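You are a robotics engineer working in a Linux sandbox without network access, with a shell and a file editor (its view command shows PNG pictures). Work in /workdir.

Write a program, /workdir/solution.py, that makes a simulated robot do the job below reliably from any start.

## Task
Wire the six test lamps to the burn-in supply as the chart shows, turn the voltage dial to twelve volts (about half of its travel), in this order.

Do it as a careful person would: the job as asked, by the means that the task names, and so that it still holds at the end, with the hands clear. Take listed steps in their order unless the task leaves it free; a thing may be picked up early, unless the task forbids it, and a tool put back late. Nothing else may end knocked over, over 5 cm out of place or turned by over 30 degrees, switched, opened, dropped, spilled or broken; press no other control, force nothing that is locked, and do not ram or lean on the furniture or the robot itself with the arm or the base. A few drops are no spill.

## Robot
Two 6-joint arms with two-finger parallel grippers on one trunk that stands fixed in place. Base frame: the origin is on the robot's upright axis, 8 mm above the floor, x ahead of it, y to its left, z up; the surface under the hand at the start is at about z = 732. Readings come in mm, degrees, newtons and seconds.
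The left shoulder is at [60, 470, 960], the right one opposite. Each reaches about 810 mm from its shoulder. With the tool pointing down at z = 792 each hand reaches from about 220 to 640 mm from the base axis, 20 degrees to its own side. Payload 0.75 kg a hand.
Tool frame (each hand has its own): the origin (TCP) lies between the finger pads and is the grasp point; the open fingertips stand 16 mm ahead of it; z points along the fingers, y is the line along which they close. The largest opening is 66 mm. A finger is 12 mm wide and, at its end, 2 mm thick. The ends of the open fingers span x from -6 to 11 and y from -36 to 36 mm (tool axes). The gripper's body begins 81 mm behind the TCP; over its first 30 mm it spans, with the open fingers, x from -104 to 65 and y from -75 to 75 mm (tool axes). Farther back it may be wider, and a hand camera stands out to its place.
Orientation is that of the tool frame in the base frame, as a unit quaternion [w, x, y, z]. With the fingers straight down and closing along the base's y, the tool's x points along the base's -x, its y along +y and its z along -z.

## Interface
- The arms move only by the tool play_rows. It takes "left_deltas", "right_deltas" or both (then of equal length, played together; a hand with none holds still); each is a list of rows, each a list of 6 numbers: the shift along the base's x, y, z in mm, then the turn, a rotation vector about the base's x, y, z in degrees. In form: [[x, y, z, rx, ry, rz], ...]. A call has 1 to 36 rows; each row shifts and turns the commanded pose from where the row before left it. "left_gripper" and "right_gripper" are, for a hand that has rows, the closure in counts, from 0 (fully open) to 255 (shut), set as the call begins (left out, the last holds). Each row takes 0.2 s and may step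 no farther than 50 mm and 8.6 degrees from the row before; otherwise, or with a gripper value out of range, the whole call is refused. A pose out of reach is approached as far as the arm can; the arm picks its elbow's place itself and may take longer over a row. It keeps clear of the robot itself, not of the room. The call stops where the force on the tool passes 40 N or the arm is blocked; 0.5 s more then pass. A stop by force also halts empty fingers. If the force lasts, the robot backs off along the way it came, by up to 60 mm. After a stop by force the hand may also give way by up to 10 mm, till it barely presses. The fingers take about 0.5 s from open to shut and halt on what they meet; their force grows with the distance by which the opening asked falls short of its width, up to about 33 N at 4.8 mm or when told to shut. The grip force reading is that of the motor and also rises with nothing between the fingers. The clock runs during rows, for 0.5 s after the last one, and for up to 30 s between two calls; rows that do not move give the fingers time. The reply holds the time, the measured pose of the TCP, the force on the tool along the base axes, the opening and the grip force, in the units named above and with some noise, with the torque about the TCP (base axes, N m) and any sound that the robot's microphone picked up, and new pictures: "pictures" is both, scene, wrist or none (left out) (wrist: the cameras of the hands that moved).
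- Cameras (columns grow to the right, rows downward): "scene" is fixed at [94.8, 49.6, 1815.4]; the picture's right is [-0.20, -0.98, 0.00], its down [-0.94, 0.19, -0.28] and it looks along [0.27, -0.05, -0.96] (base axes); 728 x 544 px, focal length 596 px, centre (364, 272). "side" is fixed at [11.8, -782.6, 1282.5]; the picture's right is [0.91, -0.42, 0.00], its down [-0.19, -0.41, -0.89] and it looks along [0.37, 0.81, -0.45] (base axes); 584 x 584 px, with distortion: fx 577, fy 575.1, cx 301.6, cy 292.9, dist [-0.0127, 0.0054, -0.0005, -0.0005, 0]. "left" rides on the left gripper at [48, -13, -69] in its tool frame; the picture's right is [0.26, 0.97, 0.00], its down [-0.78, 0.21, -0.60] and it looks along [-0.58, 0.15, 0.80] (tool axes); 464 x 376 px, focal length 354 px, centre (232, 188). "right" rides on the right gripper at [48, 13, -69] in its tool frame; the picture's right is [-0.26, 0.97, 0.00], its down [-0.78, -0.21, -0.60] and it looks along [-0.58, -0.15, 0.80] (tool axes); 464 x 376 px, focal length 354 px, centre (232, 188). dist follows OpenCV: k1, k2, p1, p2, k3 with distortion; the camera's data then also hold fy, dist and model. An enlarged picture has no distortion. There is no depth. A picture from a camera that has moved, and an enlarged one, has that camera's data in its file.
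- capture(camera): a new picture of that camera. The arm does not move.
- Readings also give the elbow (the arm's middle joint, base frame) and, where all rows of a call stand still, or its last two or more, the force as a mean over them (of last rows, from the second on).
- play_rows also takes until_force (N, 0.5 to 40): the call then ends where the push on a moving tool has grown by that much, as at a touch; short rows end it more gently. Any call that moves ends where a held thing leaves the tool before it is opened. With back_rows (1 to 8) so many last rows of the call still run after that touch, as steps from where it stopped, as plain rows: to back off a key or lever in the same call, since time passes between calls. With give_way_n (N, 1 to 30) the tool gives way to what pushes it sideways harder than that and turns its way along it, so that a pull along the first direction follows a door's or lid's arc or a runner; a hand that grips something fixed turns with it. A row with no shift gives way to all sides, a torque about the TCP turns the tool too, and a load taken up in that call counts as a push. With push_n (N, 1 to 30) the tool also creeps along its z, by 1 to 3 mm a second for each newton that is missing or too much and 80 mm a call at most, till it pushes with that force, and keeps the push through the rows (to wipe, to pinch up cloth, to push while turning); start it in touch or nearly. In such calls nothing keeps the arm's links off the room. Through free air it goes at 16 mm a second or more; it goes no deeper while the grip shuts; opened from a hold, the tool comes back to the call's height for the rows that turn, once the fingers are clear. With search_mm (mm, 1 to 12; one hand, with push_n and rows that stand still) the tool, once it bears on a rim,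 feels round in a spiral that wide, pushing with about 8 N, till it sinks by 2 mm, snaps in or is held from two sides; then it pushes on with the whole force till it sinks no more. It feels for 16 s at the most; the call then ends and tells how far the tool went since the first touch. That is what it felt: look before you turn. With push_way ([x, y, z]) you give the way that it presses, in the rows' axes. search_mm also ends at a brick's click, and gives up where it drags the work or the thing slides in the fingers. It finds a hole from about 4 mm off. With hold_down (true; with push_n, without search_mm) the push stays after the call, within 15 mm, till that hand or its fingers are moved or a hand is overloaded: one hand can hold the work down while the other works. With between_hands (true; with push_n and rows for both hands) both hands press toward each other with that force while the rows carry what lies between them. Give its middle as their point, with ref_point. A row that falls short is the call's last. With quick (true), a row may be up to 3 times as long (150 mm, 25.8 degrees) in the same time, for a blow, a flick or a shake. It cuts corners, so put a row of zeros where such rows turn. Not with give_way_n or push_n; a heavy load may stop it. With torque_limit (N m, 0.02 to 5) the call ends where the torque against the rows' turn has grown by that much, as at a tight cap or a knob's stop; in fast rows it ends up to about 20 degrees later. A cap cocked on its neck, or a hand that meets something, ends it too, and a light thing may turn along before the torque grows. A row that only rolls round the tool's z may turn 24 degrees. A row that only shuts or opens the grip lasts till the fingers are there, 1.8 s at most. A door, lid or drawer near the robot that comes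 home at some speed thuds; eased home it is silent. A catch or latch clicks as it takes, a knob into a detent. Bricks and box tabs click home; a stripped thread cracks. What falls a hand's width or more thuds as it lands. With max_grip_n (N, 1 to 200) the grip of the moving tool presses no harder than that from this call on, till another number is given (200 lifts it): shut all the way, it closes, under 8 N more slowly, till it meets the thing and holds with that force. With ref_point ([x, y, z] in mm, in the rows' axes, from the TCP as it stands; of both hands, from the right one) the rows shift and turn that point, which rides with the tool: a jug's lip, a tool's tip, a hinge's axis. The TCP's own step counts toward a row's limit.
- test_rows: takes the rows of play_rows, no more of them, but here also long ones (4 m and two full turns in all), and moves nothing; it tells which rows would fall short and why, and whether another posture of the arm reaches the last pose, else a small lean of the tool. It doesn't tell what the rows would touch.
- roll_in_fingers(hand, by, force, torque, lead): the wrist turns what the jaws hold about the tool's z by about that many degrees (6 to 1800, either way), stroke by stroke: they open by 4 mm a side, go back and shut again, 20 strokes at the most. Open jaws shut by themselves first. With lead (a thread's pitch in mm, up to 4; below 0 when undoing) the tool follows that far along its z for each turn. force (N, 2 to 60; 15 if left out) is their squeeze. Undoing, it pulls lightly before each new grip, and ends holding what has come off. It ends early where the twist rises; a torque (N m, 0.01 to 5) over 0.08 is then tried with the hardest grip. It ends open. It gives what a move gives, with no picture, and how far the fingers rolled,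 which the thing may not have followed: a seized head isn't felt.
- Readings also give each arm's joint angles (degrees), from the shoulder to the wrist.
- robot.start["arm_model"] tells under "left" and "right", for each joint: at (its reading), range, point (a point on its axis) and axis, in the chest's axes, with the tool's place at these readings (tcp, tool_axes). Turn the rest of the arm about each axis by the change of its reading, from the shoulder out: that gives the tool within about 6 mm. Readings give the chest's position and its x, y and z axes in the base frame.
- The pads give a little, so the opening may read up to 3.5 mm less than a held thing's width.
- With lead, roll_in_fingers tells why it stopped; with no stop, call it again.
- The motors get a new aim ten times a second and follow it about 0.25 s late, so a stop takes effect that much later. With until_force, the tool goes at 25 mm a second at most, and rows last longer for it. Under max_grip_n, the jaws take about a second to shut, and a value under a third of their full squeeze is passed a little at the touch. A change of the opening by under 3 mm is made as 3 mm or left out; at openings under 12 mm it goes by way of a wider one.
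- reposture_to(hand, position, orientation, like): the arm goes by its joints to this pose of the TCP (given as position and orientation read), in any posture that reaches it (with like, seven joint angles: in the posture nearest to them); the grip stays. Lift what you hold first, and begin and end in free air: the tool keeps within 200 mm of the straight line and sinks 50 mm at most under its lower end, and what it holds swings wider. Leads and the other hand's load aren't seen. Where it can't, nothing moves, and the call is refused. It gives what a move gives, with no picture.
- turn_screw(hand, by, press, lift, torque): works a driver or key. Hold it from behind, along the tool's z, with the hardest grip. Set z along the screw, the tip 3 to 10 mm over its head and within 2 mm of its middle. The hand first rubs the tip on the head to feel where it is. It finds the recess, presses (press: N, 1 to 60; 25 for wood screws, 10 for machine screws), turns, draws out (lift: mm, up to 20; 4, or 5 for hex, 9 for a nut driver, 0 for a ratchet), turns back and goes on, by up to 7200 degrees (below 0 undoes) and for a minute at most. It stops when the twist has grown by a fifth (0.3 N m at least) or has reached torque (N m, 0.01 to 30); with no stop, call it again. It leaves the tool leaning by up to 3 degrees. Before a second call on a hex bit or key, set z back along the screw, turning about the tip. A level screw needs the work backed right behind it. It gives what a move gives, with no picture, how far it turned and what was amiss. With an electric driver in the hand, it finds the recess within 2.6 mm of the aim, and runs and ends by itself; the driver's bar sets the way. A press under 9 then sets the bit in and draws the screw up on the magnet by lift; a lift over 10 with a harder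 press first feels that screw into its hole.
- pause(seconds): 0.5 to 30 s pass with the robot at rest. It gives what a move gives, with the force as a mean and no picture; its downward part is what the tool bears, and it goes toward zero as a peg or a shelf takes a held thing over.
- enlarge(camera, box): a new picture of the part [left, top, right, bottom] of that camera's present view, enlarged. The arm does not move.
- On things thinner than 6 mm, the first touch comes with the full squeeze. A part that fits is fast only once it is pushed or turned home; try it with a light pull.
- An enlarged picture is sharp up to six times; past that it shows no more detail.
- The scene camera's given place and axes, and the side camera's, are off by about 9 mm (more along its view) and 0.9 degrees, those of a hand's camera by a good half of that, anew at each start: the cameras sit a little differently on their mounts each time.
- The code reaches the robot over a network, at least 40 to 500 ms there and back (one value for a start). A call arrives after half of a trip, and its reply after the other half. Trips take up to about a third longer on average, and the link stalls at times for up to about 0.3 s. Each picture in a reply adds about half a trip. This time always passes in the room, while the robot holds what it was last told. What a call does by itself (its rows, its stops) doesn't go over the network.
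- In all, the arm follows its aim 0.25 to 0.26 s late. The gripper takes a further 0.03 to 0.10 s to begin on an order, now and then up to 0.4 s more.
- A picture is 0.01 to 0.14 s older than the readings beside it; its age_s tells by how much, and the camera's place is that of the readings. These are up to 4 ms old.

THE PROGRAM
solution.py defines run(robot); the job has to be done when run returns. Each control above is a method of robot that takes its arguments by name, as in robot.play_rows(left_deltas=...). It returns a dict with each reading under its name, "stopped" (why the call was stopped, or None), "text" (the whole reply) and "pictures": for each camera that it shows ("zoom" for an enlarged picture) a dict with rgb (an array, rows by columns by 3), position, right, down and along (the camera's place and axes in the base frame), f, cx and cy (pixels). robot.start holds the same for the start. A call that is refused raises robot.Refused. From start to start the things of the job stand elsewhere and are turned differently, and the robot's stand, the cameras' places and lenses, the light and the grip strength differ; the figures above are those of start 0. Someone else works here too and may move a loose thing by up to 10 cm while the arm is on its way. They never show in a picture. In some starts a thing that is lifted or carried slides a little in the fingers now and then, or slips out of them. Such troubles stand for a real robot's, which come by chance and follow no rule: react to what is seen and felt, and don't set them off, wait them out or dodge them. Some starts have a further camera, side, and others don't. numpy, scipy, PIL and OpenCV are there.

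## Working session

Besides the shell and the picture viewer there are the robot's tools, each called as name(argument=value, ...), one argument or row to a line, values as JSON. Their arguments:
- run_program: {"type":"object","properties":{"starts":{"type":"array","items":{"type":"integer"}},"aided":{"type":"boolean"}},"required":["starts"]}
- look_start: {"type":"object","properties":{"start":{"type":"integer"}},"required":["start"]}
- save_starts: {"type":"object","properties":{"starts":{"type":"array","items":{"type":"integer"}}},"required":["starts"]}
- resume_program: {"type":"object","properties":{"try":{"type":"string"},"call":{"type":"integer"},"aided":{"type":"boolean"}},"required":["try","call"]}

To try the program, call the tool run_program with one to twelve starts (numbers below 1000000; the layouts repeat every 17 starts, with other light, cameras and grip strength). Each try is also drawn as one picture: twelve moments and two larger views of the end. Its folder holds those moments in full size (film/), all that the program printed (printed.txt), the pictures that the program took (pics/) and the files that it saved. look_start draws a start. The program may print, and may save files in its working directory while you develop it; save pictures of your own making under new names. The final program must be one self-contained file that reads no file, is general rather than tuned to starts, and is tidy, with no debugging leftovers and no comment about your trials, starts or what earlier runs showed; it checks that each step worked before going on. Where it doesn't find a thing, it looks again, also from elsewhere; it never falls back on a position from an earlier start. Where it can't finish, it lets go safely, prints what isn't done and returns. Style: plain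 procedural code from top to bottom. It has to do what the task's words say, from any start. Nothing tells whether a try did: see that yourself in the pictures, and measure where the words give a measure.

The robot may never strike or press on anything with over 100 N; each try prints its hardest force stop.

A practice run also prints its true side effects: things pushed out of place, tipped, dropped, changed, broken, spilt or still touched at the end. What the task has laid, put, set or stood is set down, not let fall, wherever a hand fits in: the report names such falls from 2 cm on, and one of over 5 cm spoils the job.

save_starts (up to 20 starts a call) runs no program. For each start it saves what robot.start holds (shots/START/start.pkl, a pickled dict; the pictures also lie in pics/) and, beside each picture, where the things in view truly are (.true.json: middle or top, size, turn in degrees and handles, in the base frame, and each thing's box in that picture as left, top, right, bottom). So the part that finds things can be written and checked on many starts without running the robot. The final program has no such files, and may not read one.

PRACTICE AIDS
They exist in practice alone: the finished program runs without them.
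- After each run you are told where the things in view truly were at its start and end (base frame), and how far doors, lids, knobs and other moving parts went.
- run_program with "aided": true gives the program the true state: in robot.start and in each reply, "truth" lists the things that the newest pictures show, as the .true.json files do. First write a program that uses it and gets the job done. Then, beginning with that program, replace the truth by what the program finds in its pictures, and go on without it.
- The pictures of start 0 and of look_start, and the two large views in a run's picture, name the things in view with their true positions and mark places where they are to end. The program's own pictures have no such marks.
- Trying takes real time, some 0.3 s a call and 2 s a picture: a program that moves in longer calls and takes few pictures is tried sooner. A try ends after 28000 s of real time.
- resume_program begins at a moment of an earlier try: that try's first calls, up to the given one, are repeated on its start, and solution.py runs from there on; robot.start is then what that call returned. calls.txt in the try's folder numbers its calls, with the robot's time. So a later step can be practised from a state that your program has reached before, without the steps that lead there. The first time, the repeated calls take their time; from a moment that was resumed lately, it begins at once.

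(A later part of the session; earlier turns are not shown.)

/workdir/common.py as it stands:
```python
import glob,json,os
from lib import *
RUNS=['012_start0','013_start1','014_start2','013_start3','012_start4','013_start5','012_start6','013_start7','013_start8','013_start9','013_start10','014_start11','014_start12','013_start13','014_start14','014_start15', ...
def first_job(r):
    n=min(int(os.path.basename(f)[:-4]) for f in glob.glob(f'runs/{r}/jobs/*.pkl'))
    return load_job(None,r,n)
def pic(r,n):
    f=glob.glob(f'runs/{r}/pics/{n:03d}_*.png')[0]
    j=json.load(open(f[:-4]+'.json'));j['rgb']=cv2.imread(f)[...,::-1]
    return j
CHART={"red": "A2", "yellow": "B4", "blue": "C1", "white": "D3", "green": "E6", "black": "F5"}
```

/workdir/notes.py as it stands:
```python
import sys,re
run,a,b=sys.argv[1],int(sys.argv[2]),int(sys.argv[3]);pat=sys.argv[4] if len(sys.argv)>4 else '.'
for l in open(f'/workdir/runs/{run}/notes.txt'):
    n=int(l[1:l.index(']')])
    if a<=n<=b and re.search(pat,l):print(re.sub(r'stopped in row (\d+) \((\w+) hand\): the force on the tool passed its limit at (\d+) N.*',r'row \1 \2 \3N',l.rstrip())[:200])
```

```bash
cd /workdir && ls runs/025_start99 | head -30; python sm.py 025 | cut -c1-260 | head -80; grep leant runs/025*/texts.txt | head
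```

```text
calls.txt
drawn
film
film.png
jobs
kept
log.pkl
notes.txt
pics
printed.txt
solution.py
texts.txt
== 025_start74
[36] blaFr> (-139,-351,-88) t20 r-7 s65(-1,-6,8) re7r* b65,63(z5 p-2) at(-0,-1,0) w12.0
[59] redAl> (-81,377,86) t20 r0 s83(-1,4,5) re3l* b83,92(z6 p7) at(0,0,-0) w11.8
== 025_start75
[375] yel4l (-146,36,-88) t45 r0 s90(1,0,0) b91,93(z8 p1) at(0,-0,0) w11.9 |c0 r0 e69 m100(2,-1,p0)~ X |c0 r0 e69 m100(-0,-0,p1)~~ S25
== 025_start77
== 025_start79
[99] whiDr> (-192,-314,-85) t25 r-28 FAILED look
[104] whi3l* (-167,181,91) t10 r21 s79(-1,1,0) b79,93(z6 p1) at(-0,-1,-0) w13.6
[124] whiDr> (-187,-195,-94) t20 r-21 s78(-1,0,1) b70,95(z7 p1) at(-0,-1,-0) X w11.9
[198] blaFr> (-137,-266,-86) t25 r-7 s63(-2,-6,7) re5r* b62,73(z6 p-3) at(1,-0,-0) w12.0
== 025_start80
[87] blaFr> (-102,-228,-86) t20 r0 s65(-2,-4,5) re0r* b62,70(z5 p-6) at(0,-0,0) w11.8
[113] yelBl> (-200,233,88) t20 r0 s85(-5,1,3) re0l* b85,96(z7 p-0) at(1,1,-1) w11.8
== 025_start85
== 025_start86
== 025_start87
== 025_start88
== 025_start89
== 025_start90
[136] blaFr> (-66,-556,-73) t20 r0 s70(-0,1,-0) re2r* b65,72(z6 p-3) at(0,-0,-0) w12.0
== 025_start99
[489] greEr (-59,-533,-78) t20 r0 s85(-1,-0,0) b84,93(z6 p-1) at(-1,-0,-0) w11.7 |c0 r0 e92 m88(0,0,p-0)~~~~ X X S40
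```

```bash
cd /workdir && cat src/h_dial.py src/z_run.py src/e_start.py src/e_zchart.py; cat build.py
```

```text
# ---------------------------------------------------------------- the dial

# The middle of the top of the dial's bar. Its white stripe points along x at twelve volts.
DIAL = np.array([31.6, -87., 108.])
DIAL_OPENING, DIAL_TOLERANCE = 28., 3.5


def pointer_angle(view):
    """Degrees by which the dial's stripe points left of twelve volts, or None if it does not show."""
    image = blurred(view.rgb[..., 1], .8)

    def brightness(trials, along, across):
        poses = frame(DIAL + trials * [1, 1, 0], spin(2, np.radians(trials[:, 2])))
        return sample(image, project(view, transform(poses, grid(along, across, [0])))).mean(1)

    stripe, best = np.arange(3.5, 14, .75), np.zeros(3)
    for shifts, angles, tail in ((np.arange(-7, 7.1, .7), np.arange(-75, 76, 5), .5),
                                 (np.arange(-3, 3.1, .2), np.arange(-15, 15.1, .5), 0)):
        trials = best + grid(shifts, shifts, angles)
        scores = brightness(trials, stripe, [-1, 1]) - brightness(trials, stripe, [-2.2, 2.2])
        best = trials[(scores - tail * brightness(trials, range(-13, 2, 2), [-3, 0, 3])).argmax()]
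    note('dial', best, scores.max())  #DEV
    return best[2] if scores.max() > 25 else None


def plan_twist(job, angle):
    """The easiest way to turn the dial from this angle to twelve volts: its cost, the arm and the tool's poses.

    The fingers may tilt along the bar as they turn it, to keep within reach and clear of the lamps.
    """
    tilts = np.arange(0, 61, 3)
    bars = frame(DIAL - 6 * Z, spin(2, np.radians(np.linspace(angle, 0, int(abs(angle) / 8) + 2))))
    plans = []
    for arm in job.arms:
        for roll in range(-30, 31, 10):
            poses = bars[:, None] @ frame(rotation=spin(0, np.radians(roll))) @ grip_pose(tilts, 2.)
            costs = strain(job, arm, poses, DIAL_OPENING) + .1 * tilts + .2 * abs(roll)
            plans.append((costs.min(1).max(), arm, poses[np.arange(len(bars)), costs.argmin(1)]))
    return min(plans, key=lambda plan: plan[0])


def twist_dial(job, arm, poses):
    """Takes the dial by its bar and turns it along these poses."""
    above = shifted(poses[0], 42 * Z)
    if not move(job, arm, shifted(above, 25 * Z - 70 * X), above, opening=DIAL_OPENING):
        move(job, arm, shifted(poses[0], 16 * Z), step=8)
        move(job, arm, poses[0], step=6)
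        settle(job, arm, poses[0], tolerance=2, tries=2)
        set_opening(job, arm, 0)
        note('  bar', arm.width, difference(poses[0], tool_pose(job, arm)) * D6)  #DEV
        if 7 < arm.width < 16 and not move(job, arm, *poses[1:]):
            settle(job, arm, poses[-1], tolerance=2, tries=1)
        note('  turned', arm.width, difference(poses[-1], tool_pose(job, arm)) * D6, arm.force, job.sounds)  #DEV
        nudge(job, arm, -arm.lead)
        set_opening(job, arm, DIAL_OPENING)
    move(job, arm, shifted(tool_pose(job, arm), 50 * Z), shifted(tool_pose(job, arm), 60 * Z - 90 * X), step=20)


def set_dial(job):
    """Turns the dial till the scene camera shows it at twelve volts; tells whether it does."""
    for turns_left in range(6, -1, -1):
        angle = pointer_angle(enlarge(job, "scene", scene_view(job), DIAL + grid([-45, 45], [-45, 45], [0])))
        if angle is not None and abs(angle) < DIAL_TOLERANCE:
            return True
        if angle is not None and turns_left:
            cost, arm, poses = plan_twist(job, angle)
            if np.isfinite(cost):
                twist_dial(job, arm, poses)
    return False


# ---------------------------------------------------------------- the job

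def run(robot):
    robot = Counted(robot)  #DEV
    job = make_job(robot)
    steps = [(locate_rig, "finding the supply"), (read_chart, "reading the chart"),
             (wire_lamps, "wiring the lamps"), (set_dial, "setting the dial to twelve volts")]
    try:
        while steps and steps[0][0](job):
            steps.pop(0)
    except robot.Refused as refusal:
        print("A move was refused:", refusal)
        for arm in job.arms:
            let_go(job, arm)
    park(job, job.arms)
    print(''.join(job.wired), sum(job.setbacks.values()), job.sounds.replace('snap', ''))  #DEV
    if steps:
        print("Not done:", ", ".join(words for _, words in steps))
        print("Sockets without their plug:", " ".join(name for name in SOCKET_Y if name not in job.wired) or "none")
    else:
        print("The six lamps are wired as the chart shows, and the dial stands at twelve volts.")

# ---------------------------------------------------------------- getting to know the place

def make_job(robot):
    """All that the program learns. `bench` is the bench frame's place and turn, at first a mere guess."""
    arms = [make_arm(robot.start, "left", 1), make_arm(robot.start, "right", -1)]
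    return SimpleNamespace(robot=robot, reply=robot.start, arms=arms, sounds="", scene_pose=None, rough_bench=None,
                           bench=np.array([500, 0, USUAL_HEIGHT, 0]), unknowns=np.zeros(4 + 2 * len(ERROR_SPREAD)),
                           chart={}, wired={}, ends=[], cover={}, phantoms={colour: [] for colour in COLOURS},
                           draws=Counter(), setbacks=Counter(), misses=Counter())


def park(job, arms):
    """Lifts these arms and folds them back, out of the scene camera's way."""
    for step in (45, 25, 15):
        paths = []
        for arm in arms:
            rest = inverse_kinematics(arm, frame((30, arm.side * 170, 1060), attitude(-90 * arm.side, 0)))
            lifted = kinematics(arm, arm.joints)
            lifted[2, 3] = max(lifted[2, 3], job.bench[2] + 130)
            path = route(arm, arm.joints, inverse_kinematics(arm, lifted), step)
            paths.append((arm, path + route(arm, path[-1], rest, step)))
        if not play(job, paths):
            return


def scene_view(job):
    park(job, job.arms)
    picture = job.robot.capture(camera="scene")["pictures"]["scene"]
    reported = inv(bench_pose(job)) @ reported_pose(picture)
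    return make_view(picture, reported if job.scene_pose is None else job.scene_pose)


def hand_views(job, x, y, z, yaw, tilt):
    """Views of the hand cameras, with the left hand in this pose and the right one in its mirror image."""
    poses = [frame((x, arm.side * y, z), attitude(arm.side * yaw, tilt)) for arm in job.arms]
    play(job, [(arm, path_through(job, arm, [pose])) for arm, pose in zip(job.arms, poses)],
         left_gripper=0, right_gripper=0)
    return [hand_view(job, arm) for arm in job.arms]


def fit_scene(job):
    """Finds the scene camera's true pose from the edges of the rig; tells whether they fit."""
    view = scene_view(job)
    parts = [enlarge(job, "scene", view, grid([-20, 120], [y - 165, y + 165], [0, 90])) for y in (290, 0, -290)]
    edges, fits = rig_edges(place(view.pose)), []
    for offset in grid([0, -18, 18], [0, -18, 18], [0]):
        for chosen in (edges, edges[edges[:, 2] >= BAND_TOP]):
            rough = fit_camera([reposed(part, shifted(view.pose, offset)) for part in parts], chosen,
                               np.array([50, 0, BOX_TOP]), (15, .012), (10, 7, 5, 3))
            fits += [fit_camera([reposed(part, shifted(rough.pose, shift * X)) for part in parts], edges,
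                                rough.pivot, (15, .008), (2, 2, 2)) for shift in (-4, 0, 4)]
    fit = max(fits, key=lambda fit: fit.agreeing * ramp((view.pose @ inv(fit.pose))[2, 2], .995, .999))
    note('scene', fit.agreeing, fit.found, np.degrees(np.arccos((view.pose @ inv(fit.pose))[2, 2])))  #DEV
    if is_sound(fit) and fit.agreeing > 150:
        job.scene_pose = fit.pose
    return job.scene_pose is not None


def track_rig(views, pivot):
    return fit_camera(views, rig_edges(place(views[0].pose)), pivot, (8, .03), (6, 4, 3, 2, 1.5, 1.5))


def search_rig(view, pivot):
    """Fits a hand camera to the rig when its pose may be far off."""
    edges = rig_edges(place(view.pose))
    fits = [fit_camera([reposed(view, pose)], edges, pivot, (15, .06), (12, 10, 8, 5, 3, 2, 1.5))
            for pose in (view.pose, *likely_turns(view))]
    best = max(fits, key=lambda fit: fit.agreeing * (1.15 if fit is fits[0] else 1))
    return track_rig([reposed(view, best.pose)], best.pivot)


def calibrate_arms(job):
    """Shows the rig to both hand cameras from several sides."""
    views = {arm.name: [] for arm in job.arms}
    for x, y, z, yaw, tilt in ((-170, 130, 185, -15, 15), (-140, 220, 140, 0, 10), (-110, 350, 80, -45, 20),
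                               (-60, 260, 60, 0, 12), (-100, 200, 70, 45, 25), (-90, 120, 60, -10, 35)):
        paths = []
        for arm in job.arms:
            poses = frame((x, arm.side * y + job.bench[1] * -.5, z),
                          attitude(arm.side * yaw, tilt - np.array([0, 8, 16, 24])))
            pose = poses[np.minimum(comfort(joints_for(job, arm, poses)), 5).argmax()]
            paths.append((arm, path_through(job, arm, [pose])))
        play(job, paths)
        for arm in job.arms:
            view = hand_view(job, arm)
            fit = search_rig(view, place(tool_pose(job, arm)))
            views[arm.name].append(view)
            note('cal', arm.name, fit.agreeing, fit.found, difference(view.pose, fit.pose) * D6)  #DEV
            if is_sound(fit):
                arm.sightings.append(sighting(fit, arm.joints, (.4, .002)))
        calibrate(job)
    for arm in job.arms:
        own = reposed(views[arm.name][0], arm.mount)
        own.rgb, own.clear = np.max([view.rgb for view in views[arm.name]], 0), np.ones_like(own.clear)
        fit = fit_camera([own], finger_edges(arm.width), np.zeros(3), (6, .01), (12, 10, 7, 4, 2, 1, 1), 1)
        note('fingers', fit.agreeing, difference(camera_mount(arm), fit.pose) * D6)  #DEV
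        if is_sound(fit):
            arm.finger_fit = sighting(fit, None, (.15, .008))
    calibrate(job)
    note('bench', job.bench * [1, 1, 1, 57.3], [arm.error[:6] * 57.3 for arm in job.arms])  #DEV
    return all(len(arm.sightings) >= 4 for arm in job.arms)



def guess_bench(job, views):
    """Puts the bench frame where these views show the supply; tells whether they do."""
    score, x, y, yaw = max(find_supply(reposed(view, bench_pose(job) @ view.pose)) for view in views)
    note('supply', score, x, y, yaw)  #DEV
    if score > .55:
        job.bench = job.rough_bench = np.array([x, y, USUAL_HEIGHT, yaw])
    return score > .55


def locate_rig(job):
    """Finds the rig, with the hand cameras if the scene camera fails, and calibrates cameras and arms on it."""
    first_guess = job.bench
    if guess_bench(job, [scene_view(job)]) and fit_scene(job) and calibrate_arms(job):
        return True
    job.bench = first_guess
    return guess_bench(job, hand_views(job, -200, 170, 390, -30, -10)) and calibrate_arms(job) and fit_scene(job)


# ---------------------------------------------------------------- the wiring chart

# The chart leans back behind the supply. Each row has a holder's letter, a lead's colour and a socket's number.
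CHART_LEAN, CHART_ROWS, CHART_COLUMN = np.radians(30), 35.4 * np.arange(2.5, -3, -1), 151.
# The printed colours, as shares of the paper's white.
INKS = {"red": (.88, .26, .26), "yellow": (1.05, .88, .25), "green": (.28, .75, .38), "blue": (.22, .42, .88),
        "white": (1.05, 1.05, 1.1), "black": (.2, .22, .25)}
# The chart's letters and numbers, at 2.5 mm a dot.
TYPEFACE = """
...oo... oooooo.. ..oooo.. oooooo.. .oooooo. .oooooo. ...oo... ..oooo.. ..oooo.. ....oo.. .oooooo. ...ooo..
..oooo.. ooooooo. .oooooo. ooooooo. .oooooo. .oooooo. .oooo... .oooooo. .oooooo. ...ooo.. .ooooo.. ..ooooo.
..oooo.. oo...oo. ooo...oo oo...ooo .oo..... .oo..... .o.oo... .oo..oo. .oo..oo. ...ooo.. .oo..... .oo.....
.oo..oo. ooooooo. oo...... oo....oo .oo..... .oo..... ...oo... ....ooo. ....ooo. ..oooo.. .ooooo.. .ooooo..
.oo..oo. ooooooo. oo...... oo....oo .oooooo. .oooooo. ...oo... ...ooo.. ...ooo.. .oo.oo.. .oooooo. .oooooo.
.oooooo. oo...ooo oo...... oo....oo .oo..... .oooooo. ...oo... ..ooo... ....ooo. .oo.oo.. .....oo. .oo..oo.
.oooooo. oo....oo ooo...oo oo...ooo .oo..... .oo..... ...oo... .ooo.... .o...oo. .ooooooo .....oo. .oo..oo.
oo....oo oooooooo .ooooooo ooooooo. .oooooo. .oo..... .oooooo. .oooooo. .oooooo. ....oo.. .oooooo. .oooooo.
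oo....oo ooooooo. ..oooo.. oooooo.. .oooooo. .oo..... .oooooo. .oooooo. ..oooo.. ....oo.. ..oooo.. ..oooo..
"""


def chart_pose(view):
    """The pose of the chart in which its tiles are darkest against its paper."""
    image = np.log(blurred(view.rgb.min(2), 1.) + 20)
    gaps = CHART_ROWS[1:] - np.diff(CHART_ROWS) / 2
    tiles = grid([0], np.outer([-1, 1], [CHART_COLUMN - 15, CHART_COLUMN + 15]).ravel(), CHART_ROWS)
    pairs = [(tiles, tiles * [1, 0, 1] + 183 * np.sign(tiles) * Y), (tiles[5::6], tiles[5::6] - 27 * Z),
             (tiles[::6], tiles[::6] + 23 * Z)]
    across = [-CHART_COLUMN - 15, -100, -60, 60, 100, CHART_COLUMN + 15]
    pairs += [(grid([0], across, rows), grid([0], across, gaps)) for rows in (CHART_ROWS[1:], CHART_ROWS[:-1])]
    trials = grid(range(190, 351, 8), range(-220, 221, 8), [123], range(-24, 25, 4))
    for step in (2.5, 1.5, .8, 0):
        poses = frame(trials[:, :3], spin(2, np.radians(trials[:, 3])) @ spin(1, CHART_LEAN))
        dark, light = (sample(image, project(view, transform(poses, np.vstack(points)))) for points in zip(*pairs))
        best = (np.clip(light - dark, -.8, .8) * (dark * light > 0)).sum(1).argmax()
        trials = trials[best] + step * grid(*[range(-4, 5)] * 4) * [1, 1, 1, .4]
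    return poses[best]


def glyph_scores(patch, glyphs):
    """How well each of these characters matches the light one in a patch of two pixels to the mm."""
    dots = np.array([list(word) for word in TYPEFACE.split()]).reshape(9, 12, 8) == "o"
    templates = [np.kron(np.pad(dots[:, (HOLDERS + OUTPUTS).index(glyph)], 1), np.ones((5, 5))) for glyph in glyphs]
    return [cv2.matchTemplate(blurred(patch, 1), blurred(template, 2), cv2.TM_CCOEFF_NORMED).max()
            for template in templates]


def chart_scores(view):
    """For the three columns of the chart, how well each row matches each holder, colour and socket."""
    pose = chart_pose(view)

    def printed(image, ys, zs):
        points = grid(zs, ys, [0])[:, ::-1].reshape(len(zs), len(ys), 3)[::-1, ::-1]
        return sample(image, project(view, transform(pose, points)))

    scores = []
    for z in CHART_ROWS:
        left, right = (printed(view.rgb[..., 1], y + np.arange(-20, 20, .5), z + np.arange(-19, 19, .5))
                       for y in (CHART_COLUMN, -CHART_COLUMN))
        bar, paper = printed(view.rgb, np.r_[-120:-50, 50:120], [z - 17.7, z]).astype(float)
        misses = norm(bar / (paper + 1) - np.array([INKS[colour] for colour in COLOURS])[:, None], axis=2)
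        misses += printed(view.clear, np.r_[-120:-50, 50:120], [z - 17.7, z]).min(0) < 1
        scores.append([glyph_scores(left, HOLDERS), 1 - np.percentile(misses, 35, 1), glyph_scores(right, OUTPUTS)])
    note('chart', pp(pose)[:4])  #DEV
    return np.swapaxes(scores, 0, 1)


def read_chart(job):
    """Reads which holder and which socket each lead belongs to, from as many sides as it takes."""
    scores = np.zeros((3, 6, 6))
    for lookout in ((-110, 150, 330, -30, 15), (-110, 150, 330, -10, 15), (-60, 170, 300, -45, 15),
                    (-60, 230, 330, -30, 10)):
        scores = np.max([scores, *map(chart_scores, hand_views(job, *lookout))], 0)
        choices = np.array([linear_sum_assignment(-column)[1] for column in scores])
        sure = (scores.argmax(2) == choices) & (scores.max(2) > .82)
        if sure.sum(1).min() >= 5:
            job.chart = {COLOURS[colour]: HOLDERS[holder] + OUTPUTS[output] for holder, colour, output in choices.T}
            note('read', job.chart, sure.sum(1))  #DEV
            return True
    return False
#!/usr/bin/env python3
"""build.py [final] : src/*.py -> lib.py (dev) and solution.py"""
import glob,sys,re
text=''.join(open(f).read() for f in sorted(glob.glob('/workdir/src/*.py')))
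open('/workdir/lib.py','w').write(text)
if 'final' in sys.argv:
    open('/workdir/solution.py','w').write(''.join(l for l in text.splitlines(True) if '#DEV' not in l).rstrip()+'\n')
elif len(sys.argv)>1:
    open('/workdir/solution.py','w').write(text+open(sys.argv[1]).read())
```

```bash
cd /workdir && python notes.py 025_start99 485 545 | cut -c1-200; grep -n -i thud runs/025_start99/texts.txt | head; python notes.py 025_start79 95 140 | cut -c1-200
```

```text
[489] survey 165423D missing 0 5 thud
[489] ranks greenE:0/800
[489] PLAN green E right [ -59.2 -533.1 6.5 -78. ] tilt 20.00 [-3.7 0. -3.6] roll 0 None
[491] rig right 0 0 [0. 0. 0.] [8. 8. 8.]
[491] side [84.7 78.4 78. -6.7 -6.8] [-1.1 -0.4 0. 1.8 0. 0. ]
[493] both [84. 93.3] [ 0.4 0.5 -0.6 -1.2 -0.9 3.1] 5.94 1
[496] at [-1.1 -0.3 -0.3 -0.3 -0.1 -0.2] 23.00
[497] width 11.70
[498] insert 0.00 0 91.66 [ -84.5 -149.7 112.8]
[503] own 22 22 [-0.4 0.5 0.2] obs 176 179 [-1.2 0.8 0.7] plug [87.5] [ 0.1 0.5 0.3 0. -0.2 -0. ]
[508] pin [-1.2 0.3 -0.2 0.1 -0.1 -0.1] [-10. -8. 2.] 0.00
[509] pin [ 1.2 0.4 -0.7 -0.4 0.4 0.1] [-12. -8. 2.] 0.00
[510] pin [ 2. 1.2 -0.8 -0.3 0.4 0.1] [-15. -10. 3.] 0.15
[511] pin [ 2.2 1.3 -0.8 -0.1 0.4 -0.1] [-10. -1. 5.] 3.28
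[512] pin [ 2.4 1.3 -0.9 -0.1 0.3 -0.4] [-10. 2. 8.] 6.00
[512] stir 0.70
[513] pin [ 2.5 1.2 -2.6 0.1 -0.2 0.5] [-13. -1. 2.] 7.00
[513] stir 1.20
[514] pin [ 3.3 0.5 -1.5 0.3 -0.1 0.2] [-14. -1. 0.] 9.00
[515] pin [ 3.3 0.5 -1.4 0.2 0. 0.3] [-17. -2. -1.] 9.00
[515] stir 1.20
[516] pin [ 4. 0.2 -0.7 -0. 0. 0.4] [-14. -1. -7.] 10.00
[517] pin [ 4. 0.2 -0.7 0. 0. 0.3] [-10. 3. -5.] 10.00
[517] stir 1.20
[518] pin [ 4.2 0.2 -0.5 -0.1 0.1 0. ] [-11. 2. -6.] 10.00
[519] pin [ 4.2 0.3 -0.6 -0. 0.1 -0.1] [-14. 1. -5.] 14.13
[520] pin [ 4.3 0.4 -0.6 -0. 0.1 -0.1] [-17. 3. -5.] 18.62
[521] pin [ 4.6 0.6 -0.5 0. 0. -0.3] [-20. 4. -5.] 22.93
[522] pin [ 5.5 0.7 -0.1 0.1 -0.1 -0.2] [-24. 4. -5.] 26.85
[523] pin [ 5.7 0.8 -0.1 0.2 -0.1 0. ] [-32. 0. -6.] 29.68
[524] pin [ 5.9 0.8 -0.1 0.3 -0.1 -0.2] [-31. 4. -5.] 33.80
[525] pin [ 7.8 1. 1.1 0.3 -0.2 0.1] [-38. -1. -6.] 37.92
[526] STOPPED row 2 right 40N
[526] pin [ 8.6 0.2 1.6 0.3 -0.3 -0.2] [1. 0. 2.] 39.11
[527] STOPPED row 2 right 40N
[527] pin [11.4 0.5 0.3 0.6 0.1 -0.7] [0. 1. 4.] 40.00 snap
[535] survey 165423DE missing 0 3 thud
[535] ranks blackF:1/800
[535] PLAN black F right [-138.7 -493.1 6.5 -88.7] tilt 20.00 [-3.7 0. -3.6] roll 0 None
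[537] rig right 12 12 [0.6 0. 1.1] [7.2 8. 5. ]
[537] side [62.7 57.9 13.5 -5.4 -6.1] [-2.1 -1.4 0. 5.9 0. 0. ]
[539] both [61.4 78.5] [ 0.8 1.7 -1.8 -3.7 -1.8 1.8] 4.73 1
[542] at [ 0.9 0.3 -0.1 -0.1 0. 0.3] 23.00
[543] width 11.70
[544] insert 1.15 0 104.21 [-103.5 -199.9 136. ]
1:[170] ['heard: thud']
[99] survey  missing 0 3
[99] ranks whiteD*D:62/0
[99] PLAN white D right [-192.4 -314. 6.5 -85.4] tilt 25.00 [-3.5 0. -3.1] roll -28 [ -95. -510. 6.5 -88. ] draw
[99] FAILED look
[104] survey  missing 0 3
[104] ranks whiteD*3:71/6
[104] PLAN white 3 left [-167.1 180.7 6.5 91.3] tilt 10.00 [-4.7 0. -1.9] roll 21 [-125. 300. 6.5 60. ]
[106] rig left 187 189 [ 0.9 -0.2 -2.5] [0.9 0.9 3.2]
[106] side [79. 74.2 74.8 70. 14.4] [-0.6 0.8 0. 1.6 0. 0. ]
[108] both [78.7 92.8] [ 0.1 -0.4 -0.4 -0.6 1.2 3.7] 6.08 1
[112] at [-0.4 -1.3 -0.5 -0.2 -0.1 -0. ] 22.20
[113] width 13.60
[124] survey  missing 0 3
[124] ranks whiteD*D:48/6
[124] PLAN white D right [-187.3 -194.8 6.5 -93.8] tilt 20.00 [-3.7 0. -3.6] roll -21 [ -95. -510. 6.5 -88. ] draw
[126] rig right 108 108 [ 1.3 1.1 -1.6] [1.5 0.8 2.6]
[126] side [72. 77.9 71. 69.4 13.6] [-0.6 0.1 1.2 2.9 2.9 17.4]
[128] both [70.5 95.1] [-0.5 -0.9 -0.7 -3.5 0.6 1.3] 7.02 1
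[132] at [-0.1 -0.8 -0.1 -0.4 0.1 0.1] 22.70
[133] STOPPED row 1 right 40N
[135] width 11.90
[140] hoist [90.] [100.] [0.] 18.32 11.90 [-112.3 -15.3 6.5]
```

View /workdir/runs/025_start99/film.png

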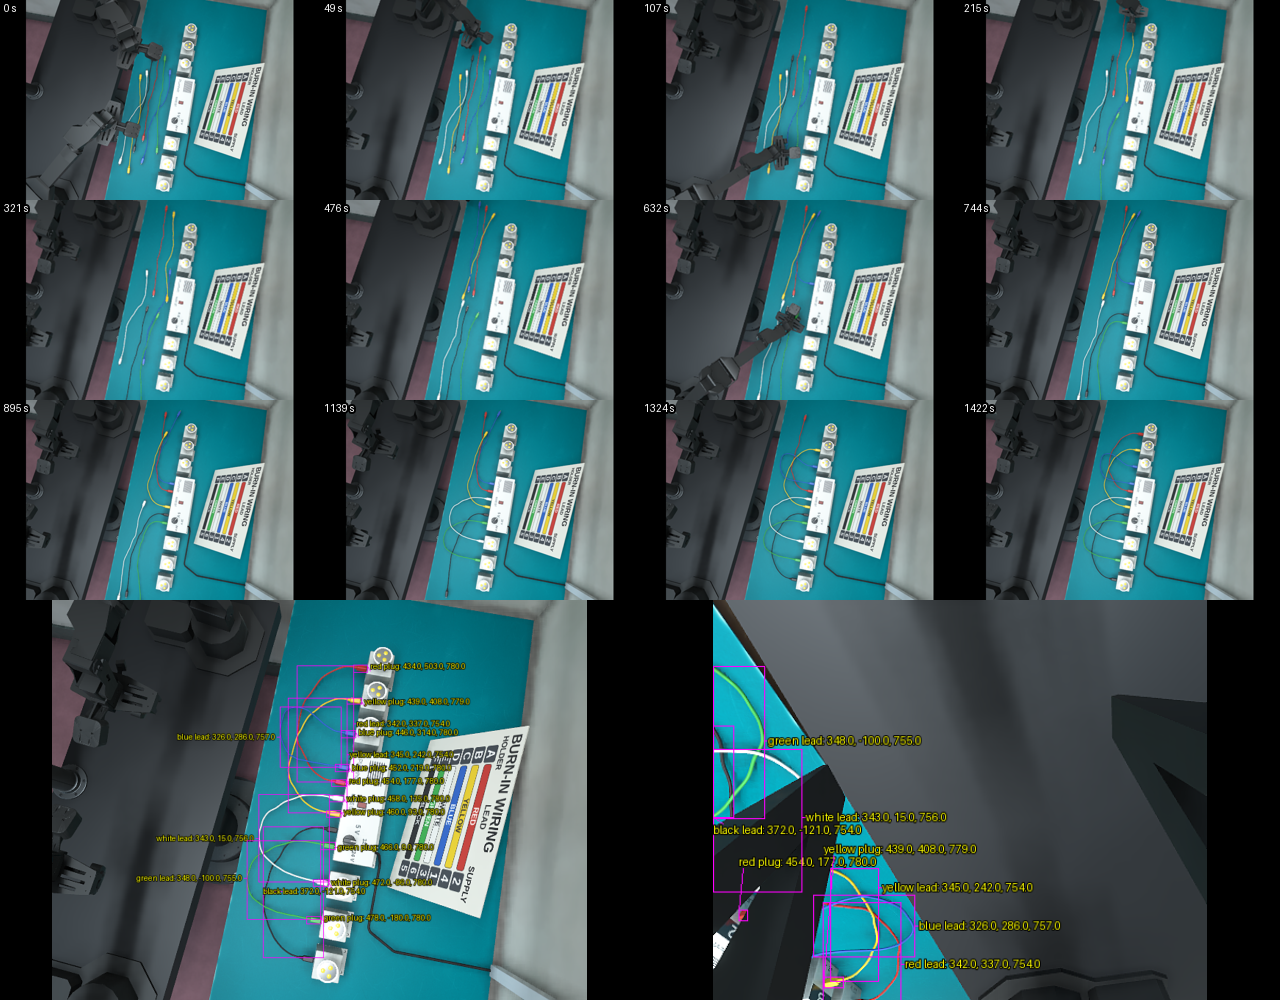

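```bash
cd /workdir && python notes.py 025_start99 150 185 | cut -c1-200; sed -n 160,178p runs/025_start99/calls.txt | cut -c1-200; python t23.py 025 | tail -40; grep -c thud runs/02[45]*/texts.txt
```

```text
[160] survey  missing 0 5
[160] ranks blueC*C:42/80 yellowB*B:8/100 greenE*E:22/100
[160] PLAN blue C left [-33.8 175.5 6.5 95.5] tilt 15.00 [-3.9 0. -4. ] roll -21 [-165. 570. 6.5 92. ] draw rev
[162] rig left 88 88 [ 0.2 -0. -0.3] [0.7 0.3 0.5]
[162] side [83. 75.4 74.4 -5.2 -5.5] [0.4 0.3 0. 0.1 0. 0. ]
[164] both [82. 86.8] [-0.1 -1. -1.2 -0.6 1.2 -2.1] 5.34 1
[167] at [ 0.1 -0.1 0.7 -0.2 0.2 0.1] 22.80
[168] width 12.00
[172] hoist [90.] [-80.] [0.] 15.96 11.70 [-147.7 75.3 6.5]
160 396.1 s play_rows
161 403.3 s play_rows
162 403.5 s capture
163 407.9 s play_rows
164 408.0 s capture
165 409.4 s play_rows
166 410.9 s play_rows
167 412.2 s play_rows
168 413.8 s play_rows
169 416.2 s play_rows
170 423.6 s play_rows
171 426.8 s pause
172 434.0 s play_rows
173 437.0 s play_rows
174 438.9 s play_rows
175 439.9 s play_rows
176 442.7 s play_rows
177 444.9 s play_rows
178 450.0 s play_rows
74 L6 bla red gre blu yel whi(yel1.0) gre(whi1.0) yel
75 L7 whi bla yel blu red(gre1.0) gre
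77 L9 gre red blu whi bla yel
79 L11 red gre blu whi whi yel(whi1.0bla1.0) whi bla
80 L12 whi red bla yel gre blu
85 L0 red whi blu yel bla gre(yel1.0)
86 L1 whi yel red(gre1.0):E29@79 bla blu gre(blu1.0)
87 L2 whi red bla yel blu gre(red1.0)
88 L3 whi bla yel gre red blu
89 L4 yel bla blu(gre1.0) whi(yel1.0gre1.0) gre yel red(whi1.0) whi
90 L5 yel whi bla(red1.0):A142@77 red bla blu(gre1.0):E32@157 gre
99 L14 red gre yel bla whi blu(yel3.0gre1.0):4130@153 blu
025 free 66 >25 0 >80 0
025 burdened 14 >25 4 >80 2
runs/024_start68/texts.txt:0
runs/024_start69/texts.txt:0
runs/024_start70/texts.txt:0
runs/024_start71/texts.txt:0
runs/024_start72/texts.txt:0
runs/024_start73/texts.txt:0
runs/024_start76/texts.txt:0
runs/024_start78/texts.txt:0
runs/024_start81/texts.txt:0
runs/024_start82/texts.txt:0
runs/024_start83/texts.txt:0
runs/024_start84/texts.txt:0
runs/025_start74/texts.txt:0
runs/025_start75/texts.txt:0
runs/025_start77/texts.txt:0
runs/025_start79/texts.txt:0
runs/025_start80/texts.txt:0
runs/025_start85/texts.txt:0
runs/025_start86/texts.txt:0
runs/025_start87/texts.txt:0
runs/025_start88/texts.txt:0
runs/025_start89/texts.txt:0
runs/025_start90/texts.txt:0
runs/025_start99/texts.txt:1
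```

```bash
cd /workdir; grep -h "hoist" runs/02[2-5]*/notes.txt | awk '{for(i=1;i<=NF;i++) if($i ~ /^\[-?[0-9]/ && i>5){print $(i-1); break}}' | sort -n | uniq -c | head -20; grep -h -i -E "left the tool|slip|leaves" runs/0*/texts.txt | cut -c1-200 | sort | uniq -c | sort -rn | head
```

```text
     18 11.70
     85 11.80
    107 11.90
     58 12.00
      7 12.10
      3 12.20
      1 [582] ['stops so far: 3, the hardest at 42 N', 'stopped in row 7 (right hand): the held thing left the tool; the commanded pose is now the measured one']
```

```bash
cd /workdir && cat src/c_rig.py src/d_plug.py
```

```text
# ---------------------------------------------------------------- fitting edges

# How far all edges of one kind may seem shifted together, as the light plays on their rounding.
EDGE_DOUBT = {"socket": .3, "band foot": .1, "band top": .4, "face foot": .8, "face side": .8,
              "band side": .6, "top": .6, "finger": .02}


def edge(point, tangent, bright, kind):
    """A bit of an edge: where it is, how it runs, its brighter side, and its kind's number."""
    return [*point, *tangent, *bright, list(EDGE_DOUBT).index(kind)]


def rig_edges(eye):
    """The edges of the rig that show well from this place."""
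    edges = []
    foot = FACE_FOOT - ramp(np.arctan2(eye[2] - SOCKET_Z, -eye[0]), .6, .2)
    for middle, half in FACES:
        facing = unit(np.array([0, middle, SOCKET_Z]) - eye)[0] > .12
        for y in middle + np.linspace(3 - half, half - 3, int(half / 2.5)):
            if eye[2] > (115 if facing else 500):
                edges.append(edge((0, y, BAND_TOP), Y, Z + X, "band top"))
            if facing:
                edges += [edge((0, y, BAND_FOOT), Y, -Z, "band foot"), edge((0, y, foot), Y, Z, "face foot")]
        for side in (-1, 1) if facing else ():
            y = middle + side * half
            outward = side * unit(np.array([0, y, SOCKET_Z]) - eye)[1]
            if outward > .05:
                edges += [edge((0, y, z), Z, -side * Y, "face side") for z in range(9, 55, 5)]
            elif outward < -.1:
                edges += [edge((0, y, z), Z, side * Y, "band side") for z in range(61, 84, 3)]
    for y in SOCKET_Y.values():
        centre = np.array([0, y, SOCKET_Z])
        if unit(centre - eye)[0] > .12:
            for axes in spin(0, np.arange(12) * np.pi / 6):
                edges.append(edge(centre + SOCKET_RADIUS * axes[1], axes[2], axes[1], "socket"))
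    if eye[2] > 500:
        edges += [edge((99.5, y, BOX_TOP - .5), Y, -X, "top") for y in range(-130, 131, 8)]
        edges += [edge((x, middle + side * 32.5, BOX_TOP - .5), X, -side * Y, "top")
                  for middle, _ in FACES[1:] for x in (4, 7, 10, 56, 59, 62) for side in (-1, 1)]
    if eye[2] > 160:
        edges += [edge((x, side * 139.5, BOX_TOP - .5), X, -side * Y, "top")
                  for x in range(6, 95, 4) for side in (-1, 1) if eye[2] > 500 or side * eye[1] < 130]
    return np.array(edges).reshape(-1, 10)


def finger_outline(side, opening):
    """A finger as its own camera sees it: the tip's far and near corner, and the edges that leave them."""
    return (np.array([-5.1, side * opening / 2, 0]), np.array([-.39, side * .11, -1]),
            np.array([5.1, side * (opening / 2 + 1.5), 0]), np.array([.19, side * .46, -1]))


def finger_edges(opening):
    edges = []
    for side in (-1, 1):
        far, far_way, near, near_way = finger_outline(side, opening)
        edges += [edge(far + along * X, X, -side * Y, "finger") for along in np.linspace(1.5, 8.5, 10)]
        for along in np.linspace(2, 22, 14):
            edges.append(edge(far + along * far_way, far_way, -side * Y, "finger"))
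            edges.append(edge(near + along * near_way, near_way, X, "finger"))
    return np.array(edges)


def find_edges(view, image, edges, reach):
    """Looks across each edge for the step in brightness, within this many mm.

    Gives the edges found, their offsets in pixels, and how these grow as the edges shift.
    """
    pixels = project(view, edges[:, :3])
    local = transform(inv(view.pose), edges[:, :3])
    shown = (local[:, 2] > 30) & (sample(view.clear, pixels) > .99)
    edges, pixels, local = edges[shown], pixels[shown], local[shown]
    across = unit(project(view, edges[:, :3] + .1 * edges[:, 3:6]) - pixels)[:, ::-1] * [-1, 1]
    brightward = project(view, edges[:, :3] + .1 * edges[:, 6:9]) - pixels
    across *= np.sign((brightward * across).sum(1, keepdims=True))
    slopes = np.c_[across, -(across * local[:, :2]).sum(1) / local[:, 2]] @ view.pose[:3, :3].T
    slopes *= view.focal / local[:, 2:]
    scale = norm(slopes, axis=1, keepdims=True)
    span = np.maximum(reach * scale, 2.)
    share = np.linspace(-1, 1, int(min(4 * span.max(initial=4), 160)) | 1)
    steps = share * span
    line = pixels[:, None] + steps[..., None] * across[:, None]
    bright, dark = sample(image, line + across[:, None]), sample(image, line - across[:, None])
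    rise = (bright - dark) * (sample(view.clear, line - 2 * across[:, None]) > .99)
    best = (rise / (bright + dark + 40) * (1 - .4 * share ** 2)).argmax(1, keepdims=True)
    weights = np.maximum(rise - .5 * np.take_along_axis(rise, best, 1), 0)
    weights *= np.abs(steps - np.take_along_axis(steps, best, 1)) < 3.5
    offsets = (weights * steps).sum(1) / (weights.sum(1) + 1e-6)
    found, margin = pixels + offsets[:, None] * across, np.clip(1.2 * scale, 2, 6) * across
    bright, dark = sample(image, found + margin), sample(image, found - margin)
    good = (bright > 1.35 * dark + 6) & (bright > 35) & (np.abs(share[best[:, 0]]) < 1)
    return edges[good], offsets[good], slopes[good]


def fit_camera(views, edges, pivot, spread, reaches, channel=0):
    """Moves the camera of these views till the edges lie on their pictures.

    `spread` is how far it may be off, in mm at the pivot and in radians. The result has the pose,
    its covariance as a shift and turn about the pivot, and how many edges agree with it.
    """
    images = [blurred(view.rgb[..., channel], .8) for view in views]
    doubts = np.array(list(EDGE_DOUBT.values()))
    prior = np.diag(np.r_[np.repeat(spread, 3), doubts] ** -2.)
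    pose, total = views[0].pose, np.zeros(len(prior))
    for reach in reaches:
        parts = [find_edges(reposed(view, pose), image, edges, reach) for view, image in zip(views, images)]
        found, offsets, slopes = map(np.concatenate, zip(*parts))
        kinds = np.eye(len(doubts))[found[:, 9].astype(int)] * norm(slopes, axis=1, keepdims=True)
        design = np.c_[-slopes, np.cross(slopes, found[:, :3] - pivot), kinds]
        noise = np.hypot(.3, kinds @ (.08 + .4 * doubts))
        change = np.zeros(len(prior))
        for softness in (6 * reach, 3 * reach, 1.5 * reach, 2.5):
            weights = .25 / (noise * (1 + ((offsets - design @ change) / (noise * softness)) ** 2)) ** 2
            normal = design.T @ (design * weights[:, None]) + prior
            change = np.linalg.solve(normal, design.T @ (weights * offsets) - prior @ total)
        pose = frame(pivot + change[:3], turn(change[3:6])) @ frame(-pivot) @ pose
        pivot = pivot + change[:3]
        total[:6] += change[:6]
    return SimpleNamespace(pose=pose, pivot=pivot, covariance=inv(normal)[:6, :6], found=len(found),
                           bias=np.where(kinds.any(0), change[6:], np.nan),  #DEV
                           agreeing=int((np.abs(offsets - design @ change) < 2.5 * noise).sum()))


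def is_sound(fit):
    return fit.agreeing > max(50, .65 * fit.found)


# ---------------------------------------------------------------- finding the rig

def find_supply(view):
    """The supply's white top with its red switch, in a view in the base frame: score, x, y and turn."""
    xs, ys = np.arange(250, 850, 2.), np.arange(-350, 350, 2.)
    points = grid(xs, ys, [USUAL_HEIGHT + BOX_TOP]).reshape(len(xs), -1, 3)
    plan = sample(view.rgb, project(view, points)).astype(np.float32)
    white = ramp(plan.min(2) / (np.percentile(plan.min(2), 97) + 1), .55, .8)
    red = ramp((plan[..., 0] - plan[..., 1:].max(2)) / (plan[..., 0] + 10), .1, .3)
    patch = grid(range(-70, 71, 2), range(-160, 161, 2), [0]).reshape(71, 161, 3)
    matches = []
    for yaw in np.radians(np.arange(-15, 15.1, 1.5)):
        local = (patch @ spin(2, yaw))[..., :2]
        off_top = (np.abs(local) - [50, 140]).max(2)
        off_switch = (np.abs(local - [-3, 8]) - [10, 7]).max(2)
        score = sum(weight * cv2.filter2D(image, -1, area / area.sum()) for weight, image, area in (
            (1, white, off_top < 0), (-1, white, np.abs(off_top - 6) < 6),
            (.3, red, off_switch < 0), (-.9, red, np.abs(off_switch - 12) < 8)))
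        i, j = np.unravel_index(score.argmax(), score.shape)
        matches.append((score[i, j], xs[i] - 50 * np.cos(yaw), ys[j] - 50 * np.sin(yaw), yaw))
    return max(matches)


def likely_turns(view, count=6):
    """Poses of a hand camera, turned by up to 12 degrees, in which its picture looks most like the rig."""
    rgb = blurred(view.rgb, 1.5)
    light = np.log(rgb[..., 0] + 15)
    mat = ramp(rgb[..., 0] / (rgb[..., 1] + 1), .7, .45) * ramp(rgb[..., 1], 25, 50)
    turns = grid(np.linspace(-.21, .21, 31), np.linspace(-.21, .21, 31), np.linspace(-.18, .18, 7))
    poses = view.pose @ frame(rotation=turn(turns))
    ys = np.concatenate([middle + np.arange(10 - half, half - 5, 14) for middle, half in FACES])

    def along_row(image, x, z, places=ys):
        local = transform(inv(poses), grid([x], places, [z]))
        return sample(image, project(reposed(view, frame()), local))

    band_top, band_foot = along_row(light, 0, 79), along_row(light, 0, 65)
    top = ramp(along_row(light, 8, 91) - band_top, 0, .6) * (band_top > 2.5)
    face = ramp(along_row(light, 0, 51) - band_foot, 0, .4) * (band_foot > 2.5) * (1 - along_row(mat, 0, 51))
    foot = along_row(mat, -6, -2) * (1 - along_row(mat, 0, 13)) * ramp(along_row(light, 0, 13), 3.9, 4.2)
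    score = (top * face + face * foot + top * face * foot + .3 * (top + face + foot)).sum(1)
    gaps = np.outer([-1, 1], [153, 247, 342, 435]).ravel()
    score *= 1 + 1.5 * along_row(mat, 0, 7, gaps).sum(1) / (score.max() + 1e-6)
    best = []
    for _ in range(count):
        best.append(score.argmax())
        score[norm((turns - turns[best[-1]])[:, :2], axis=1) < .035] = -1
    return poses[best]


def hide_fingers(arm, view):
    """Marks an arm's fingers in a view of its own camera."""
    for side in (-1, 1):
        far, far_way, near, near_way = finger_outline(side, arm.width - 1.5)
        hide(reposed(view, camera_mount(arm)), [far, far + 12 * X, far + 70 * far_way, near + 2 * X + 70 * near_way,
                                                far + 70 * far_way + side * 70 * Y])
    return view


def hand_view(job, arm):
    picture = job.robot.capture(camera=arm.name)["pictures"][arm.name]
    return hide_fingers(arm, make_view(picture, tool_pose(job, arm) @ camera_mount(arm)))


def sighting(fit, joints, slack):
    """A camera fit as an observation for the calibration; `slack` is what the model cannot explain."""
    anchor = inv(fit.pose) @ frame(fit.pivot)
    weights = inv(np.linalg.cholesky(fit.covariance + np.diag(np.repeat(slack, 3) ** 2)))
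    return joints, anchor, frame(fit.pivot), weights


def calibrate(job):
    """Finds the bench's pose and the arms' errors that explain all that the hand cameras have seen."""
    seen = [[np.array(column) for column in zip(*arm.sightings)] for arm in job.arms]

    def misfit(unknowns):
        job.bench = job.rough_bench + unknowns[:4] * [20, 20, 12, .03]
        misses = [unknowns]
        for arm, scaled, columns in zip(job.arms, unknowns[4:].reshape(2, -1), seen):
            arm.error = scaled * ERROR_SPREAD
            if arm.finger_fit:
                _, anchor, measured, weights = arm.finger_fit
                misses.append(weights @ difference(camera_mount(arm) @ anchor, measured))
            if columns:
                joints, anchor, measured, weights = columns
                miss = difference(tool_pose(job, arm, joints) @ camera_mount(arm) @ anchor, measured)
                misses.append((weights @ miss[..., None]).ravel())
        return np.concatenate(misses)

    job.unknowns = least_squares(misfit, job.unknowns, loss="soft_l1", f_scale=2, max_nfev=25, ftol=1e-4).x
    misfit(job.unknowns)


# ---------------------------------------------------------------- seeing plugs

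TONES = {"red": (3, -3, 0), "yellow": (2, 2, -4), "green": (0, 5, -5), "blue": (0, -5, 5),
         "white": (3, 0, 0), "black": (0, -2.5, 0)}


def likeness(view, colour):
    """For each pixel, from 0 to 1, how much it looks like a lead of this colour on the teal mat."""
    rgb = blurred(view.rgb, .8)
    mat = (rgb[..., 0] < .55 * rgb[..., 1]) & (np.abs(rgb[..., 2] / (rgb[..., 1] + 1) - 1.1) < .25)
    if mat.mean() > .05:
        rgb[..., 2] *= 1.1 / np.median(rgb[mat][:, 2] / rgb[mat][:, 1])
    red, green, blue = np.moveaxis(rgb / (rgb.max(2, keepdims=True) + 8), 2, 0)
    if colour == "red":
        return ramp(red - np.maximum(1.2 * green, blue), 0, .3)
    if colour == "yellow":
        return ramp(np.minimum(red, green) - blue, .05, .25)
    if colour == "green":
        return ramp(green - np.maximum(1.3 * red, blue), .03, .22)
    if colour == "blue":
        return ramp(blue - np.maximum(red, green), .17, .32)
    mat_light = cv2.blur(rgb[..., 1] * mat, (151, 151)) + .01 * np.median(rgb[..., 1]) + .01
    light = rgb[..., 1] * (cv2.blur(mat.astype(np.float32), (151, 151)) + .01) / mat_light
    neutral = ramp(np.abs(blue - 1.03 * green), .28, .16) * ramp(red - green, .25, .15)
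    if colour == "white":
        return neutral * ramp(red, .4, .65) * ramp(light, .85, 1.1)
    return neutral * np.maximum(ramp(red, .35, .6) * ramp(light, 1.05, .85), ramp(light, .5, .3))


def on_mat(view):
    """Marks the pixels that show the mat, or something narrow that lies on it."""
    red, green, _ = np.moveaxis(blurred(view.rgb, 1.5), 2, 0)
    size = int(45 * view.focal * -view.pose[2, 2] / view.pose[2, 3]) | 1
    mat = cv2.morphologyEx(np.uint8((red < .72 * green) & (green > 30)), cv2.MORPH_OPEN, np.ones((3, 3)))
    return cv2.morphologyEx(mat, cv2.MORPH_CLOSE, np.ones((size, size)))


def tone(view, colour):
    """An image in which a plug of this colour stands higher than the mat, the rig and the room."""
    return np.log(blurred(view.rgb, .8) + 25) @ np.float32(TONES[colour])


def plug_look(view, colour):
    return view, np.dstack([2 * likeness(view, colour), tone(view, colour)])


def shown_share(view, plug):
    return sample(view.clear, project(view, transform(plug, grid([-26, -14, 0, 14], [-8, 8], [3])))).mean()


def plug_outline(eye):
    """Points of a plug's silhouette from this place in its frame, with their outward directions."""
    rounding = 2.5
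    corners = grid(*[(-half, half) for half in PLUG_HALF - rounding])
    sideways = unit(np.cross(eye, X))
    axes = np.array([sideways, np.cross(unit(eye), sideways), -unit(eye)])

    def flat(points):
        local = (points - eye) @ axes.T
        return (local[:, :2] / local[:, 2:] * norm(eye)).astype(np.float32)

    hull = corners[cv2.convexHull(flat(corners), returnPoints=False)[:, 0]]
    points, ways = [], []
    for start, end in zip(hull, np.roll(hull, -1, 0)):
        way = unit(np.cross(end - start, start - eye))
        way *= np.sign(way @ start)
        count = 9 if start[0] != end[0] else 5
        points += list(np.linspace(start, end, count) + rounding * way)
        ways += [way] * count
    points, ways = np.array(points), np.array(ways)
    stubs = flat(grid([-30, -26, -22, -18, 17, 20, 23], [0], [0]))
    free = norm(flat(points + ways)[:, None] - stubs, axis=2).min(1) > 4.2
    points, ways = list(points[free]), list(ways[free])
    for x, side in grid([-17, -19, -21, -23], [-1, 1]):
        point = x * X + side * sideways * np.interp(x, [-24, -14], [3.1, 4.6])
        if cv2.pointPolygonTest(flat(hull), flat(point[None])[0].tolist(), True) < -rounding - 1:
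            points.append(point)
            ways.append(side * sideways)
    return np.array(points), np.array(ways)


def outline_match(view, image, poses):
    """For each pose, how well the image falls off across the plug's silhouette (1 at best)."""
    points, ways = plug_outline(place(inv(poses[0]) @ view.pose))
    shown = sample(view.clear, project(view, transform(poses[0], points + ways))) > .99
    offsets = np.array([-1, 1])[:, None] * [.3, .8, 2.]
    probes = points[shown] + offsets[..., None, None] * ways[shown]
    local = transform(inv(view.pose) @ poses, probes.reshape(-1, 3))
    values = sample(image, local[..., :2] * (view.focal / local[..., 2:]) + view.centre)
    values = values.reshape(len(poses), 2, -1)
    channels = np.atleast_3d(image).shape[2]
    return np.tanh(values[:, 0] - values[:, 1]).clip(-.3).sum(1) / (3 * channels * max(shown.sum(), 12))


def fit_plug(looks, guess, spread, rounds=12):
    """The plug's pose that best fits these (view, image) pairs, and its match in each.

    `spread` is how far the guess may be off along and about the plug's own axes.
    """
    draws = np.random.default_rng(0).standard_normal((rounds, 500, 6))
    draws[:, 0] = 0
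    mean, shape = np.zeros(6), np.eye(6)
    for draw in draws:
        trials = mean + draw @ shape.T
        poses = guess @ frame((trials * spread)[:, :3], turn((trials * spread)[:, 3:]))
        matches = np.array([outline_match(view, image, poses) for view, image in looks])
        best = trials[np.argsort(.006 * (trials ** 2).sum(1) - matches.sum(0))[:30]]
        mean, shape = best.mean(0), np.linalg.cholesky(np.cov(best.T) + .15 * shape @ shape.T)
    return poses[0], matches[:, 0]


def plug_template(yaw):
    """Weights for a plan at 2 mm a pixel that favour a plug with this heading."""
    along, across, _ = (grid(range(-34, 35, 2), range(-34, 35, 2), [0]) @ spin(2, yaw)).T.reshape(3, 35, 35)
    off_body = np.maximum(np.abs(along) - 13, np.abs(across) - 5.5)
    off_boot = np.maximum(np.abs(along + 23) - 9, np.abs(across) - 1.8)
    around = (off_body > 4) & (off_body < 9) & (off_boot > 3)
    pin = (np.abs(along - 25) < 7) & (np.abs(across) < 3)
    return sum(weight * area / area.sum()
               for weight, area in ((1, off_body < 0), (.2, off_boot < 0), (-1, around), (-.2, pin)))


def spot_plugs(view, image):
    """Plugs that lie on the bench, as (match, pose), from a view and its likeness to their colour."""
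    xs, ys = np.arange(-320, 60, 2.), np.arange(-710, 710, 2.)
    plan = sample(image * view.clear, project(view, grid(xs, ys, [8]).reshape(len(xs), -1, 3)))
    plan[xs > -3] = 0
    solid = cv2.blur(plan, (5, 5)) - cv2.blur(plan, (25, 25))
    solid *= (xs[:, None] > BENCH_FRONT - 3) & (np.abs(ys) < BENCH_SIDE - 6)
    yaws = np.radians(np.arange(0, 360, 10))
    templates, plugs = [plug_template(yaw) for yaw in yaws], []
    for _ in range(6):
        row, column = np.unravel_index(solid.argmax(), solid.shape)
        if solid[row, column] < .5:
            break
        window = plan[row - 30:row + 31, column - 30:column + 31]
        scores = np.array([cv2.filter2D(window, -1, template)[20:41, 20:41] for template in templates])
        k, i, j = np.unravel_index(scores.argmax(), scores.shape)
        x, y = xs[row + i - 10], ys[column + j - 10]
        solid[row - 8:row + 9, column - 8:column + 9] = 0
        if scores[k, i, j] > .5:
            solid[np.hypot(xs[:, None] - x, ys - y) < 20] = 0
            guess = frame((x, y, PLUG_HALF[2]), spin(2, yaws[k]))
            pose, match = fit_plug([(view, 2 * image)], guess, [2, 1.5, 0, 0, 0, .1], rounds=5)
            plugs.append(((match[0] + scores[k, i, j]) / 2 - .2 * ramp(shown_share(view, pose), 1, .75), pose))
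    return plugs
```

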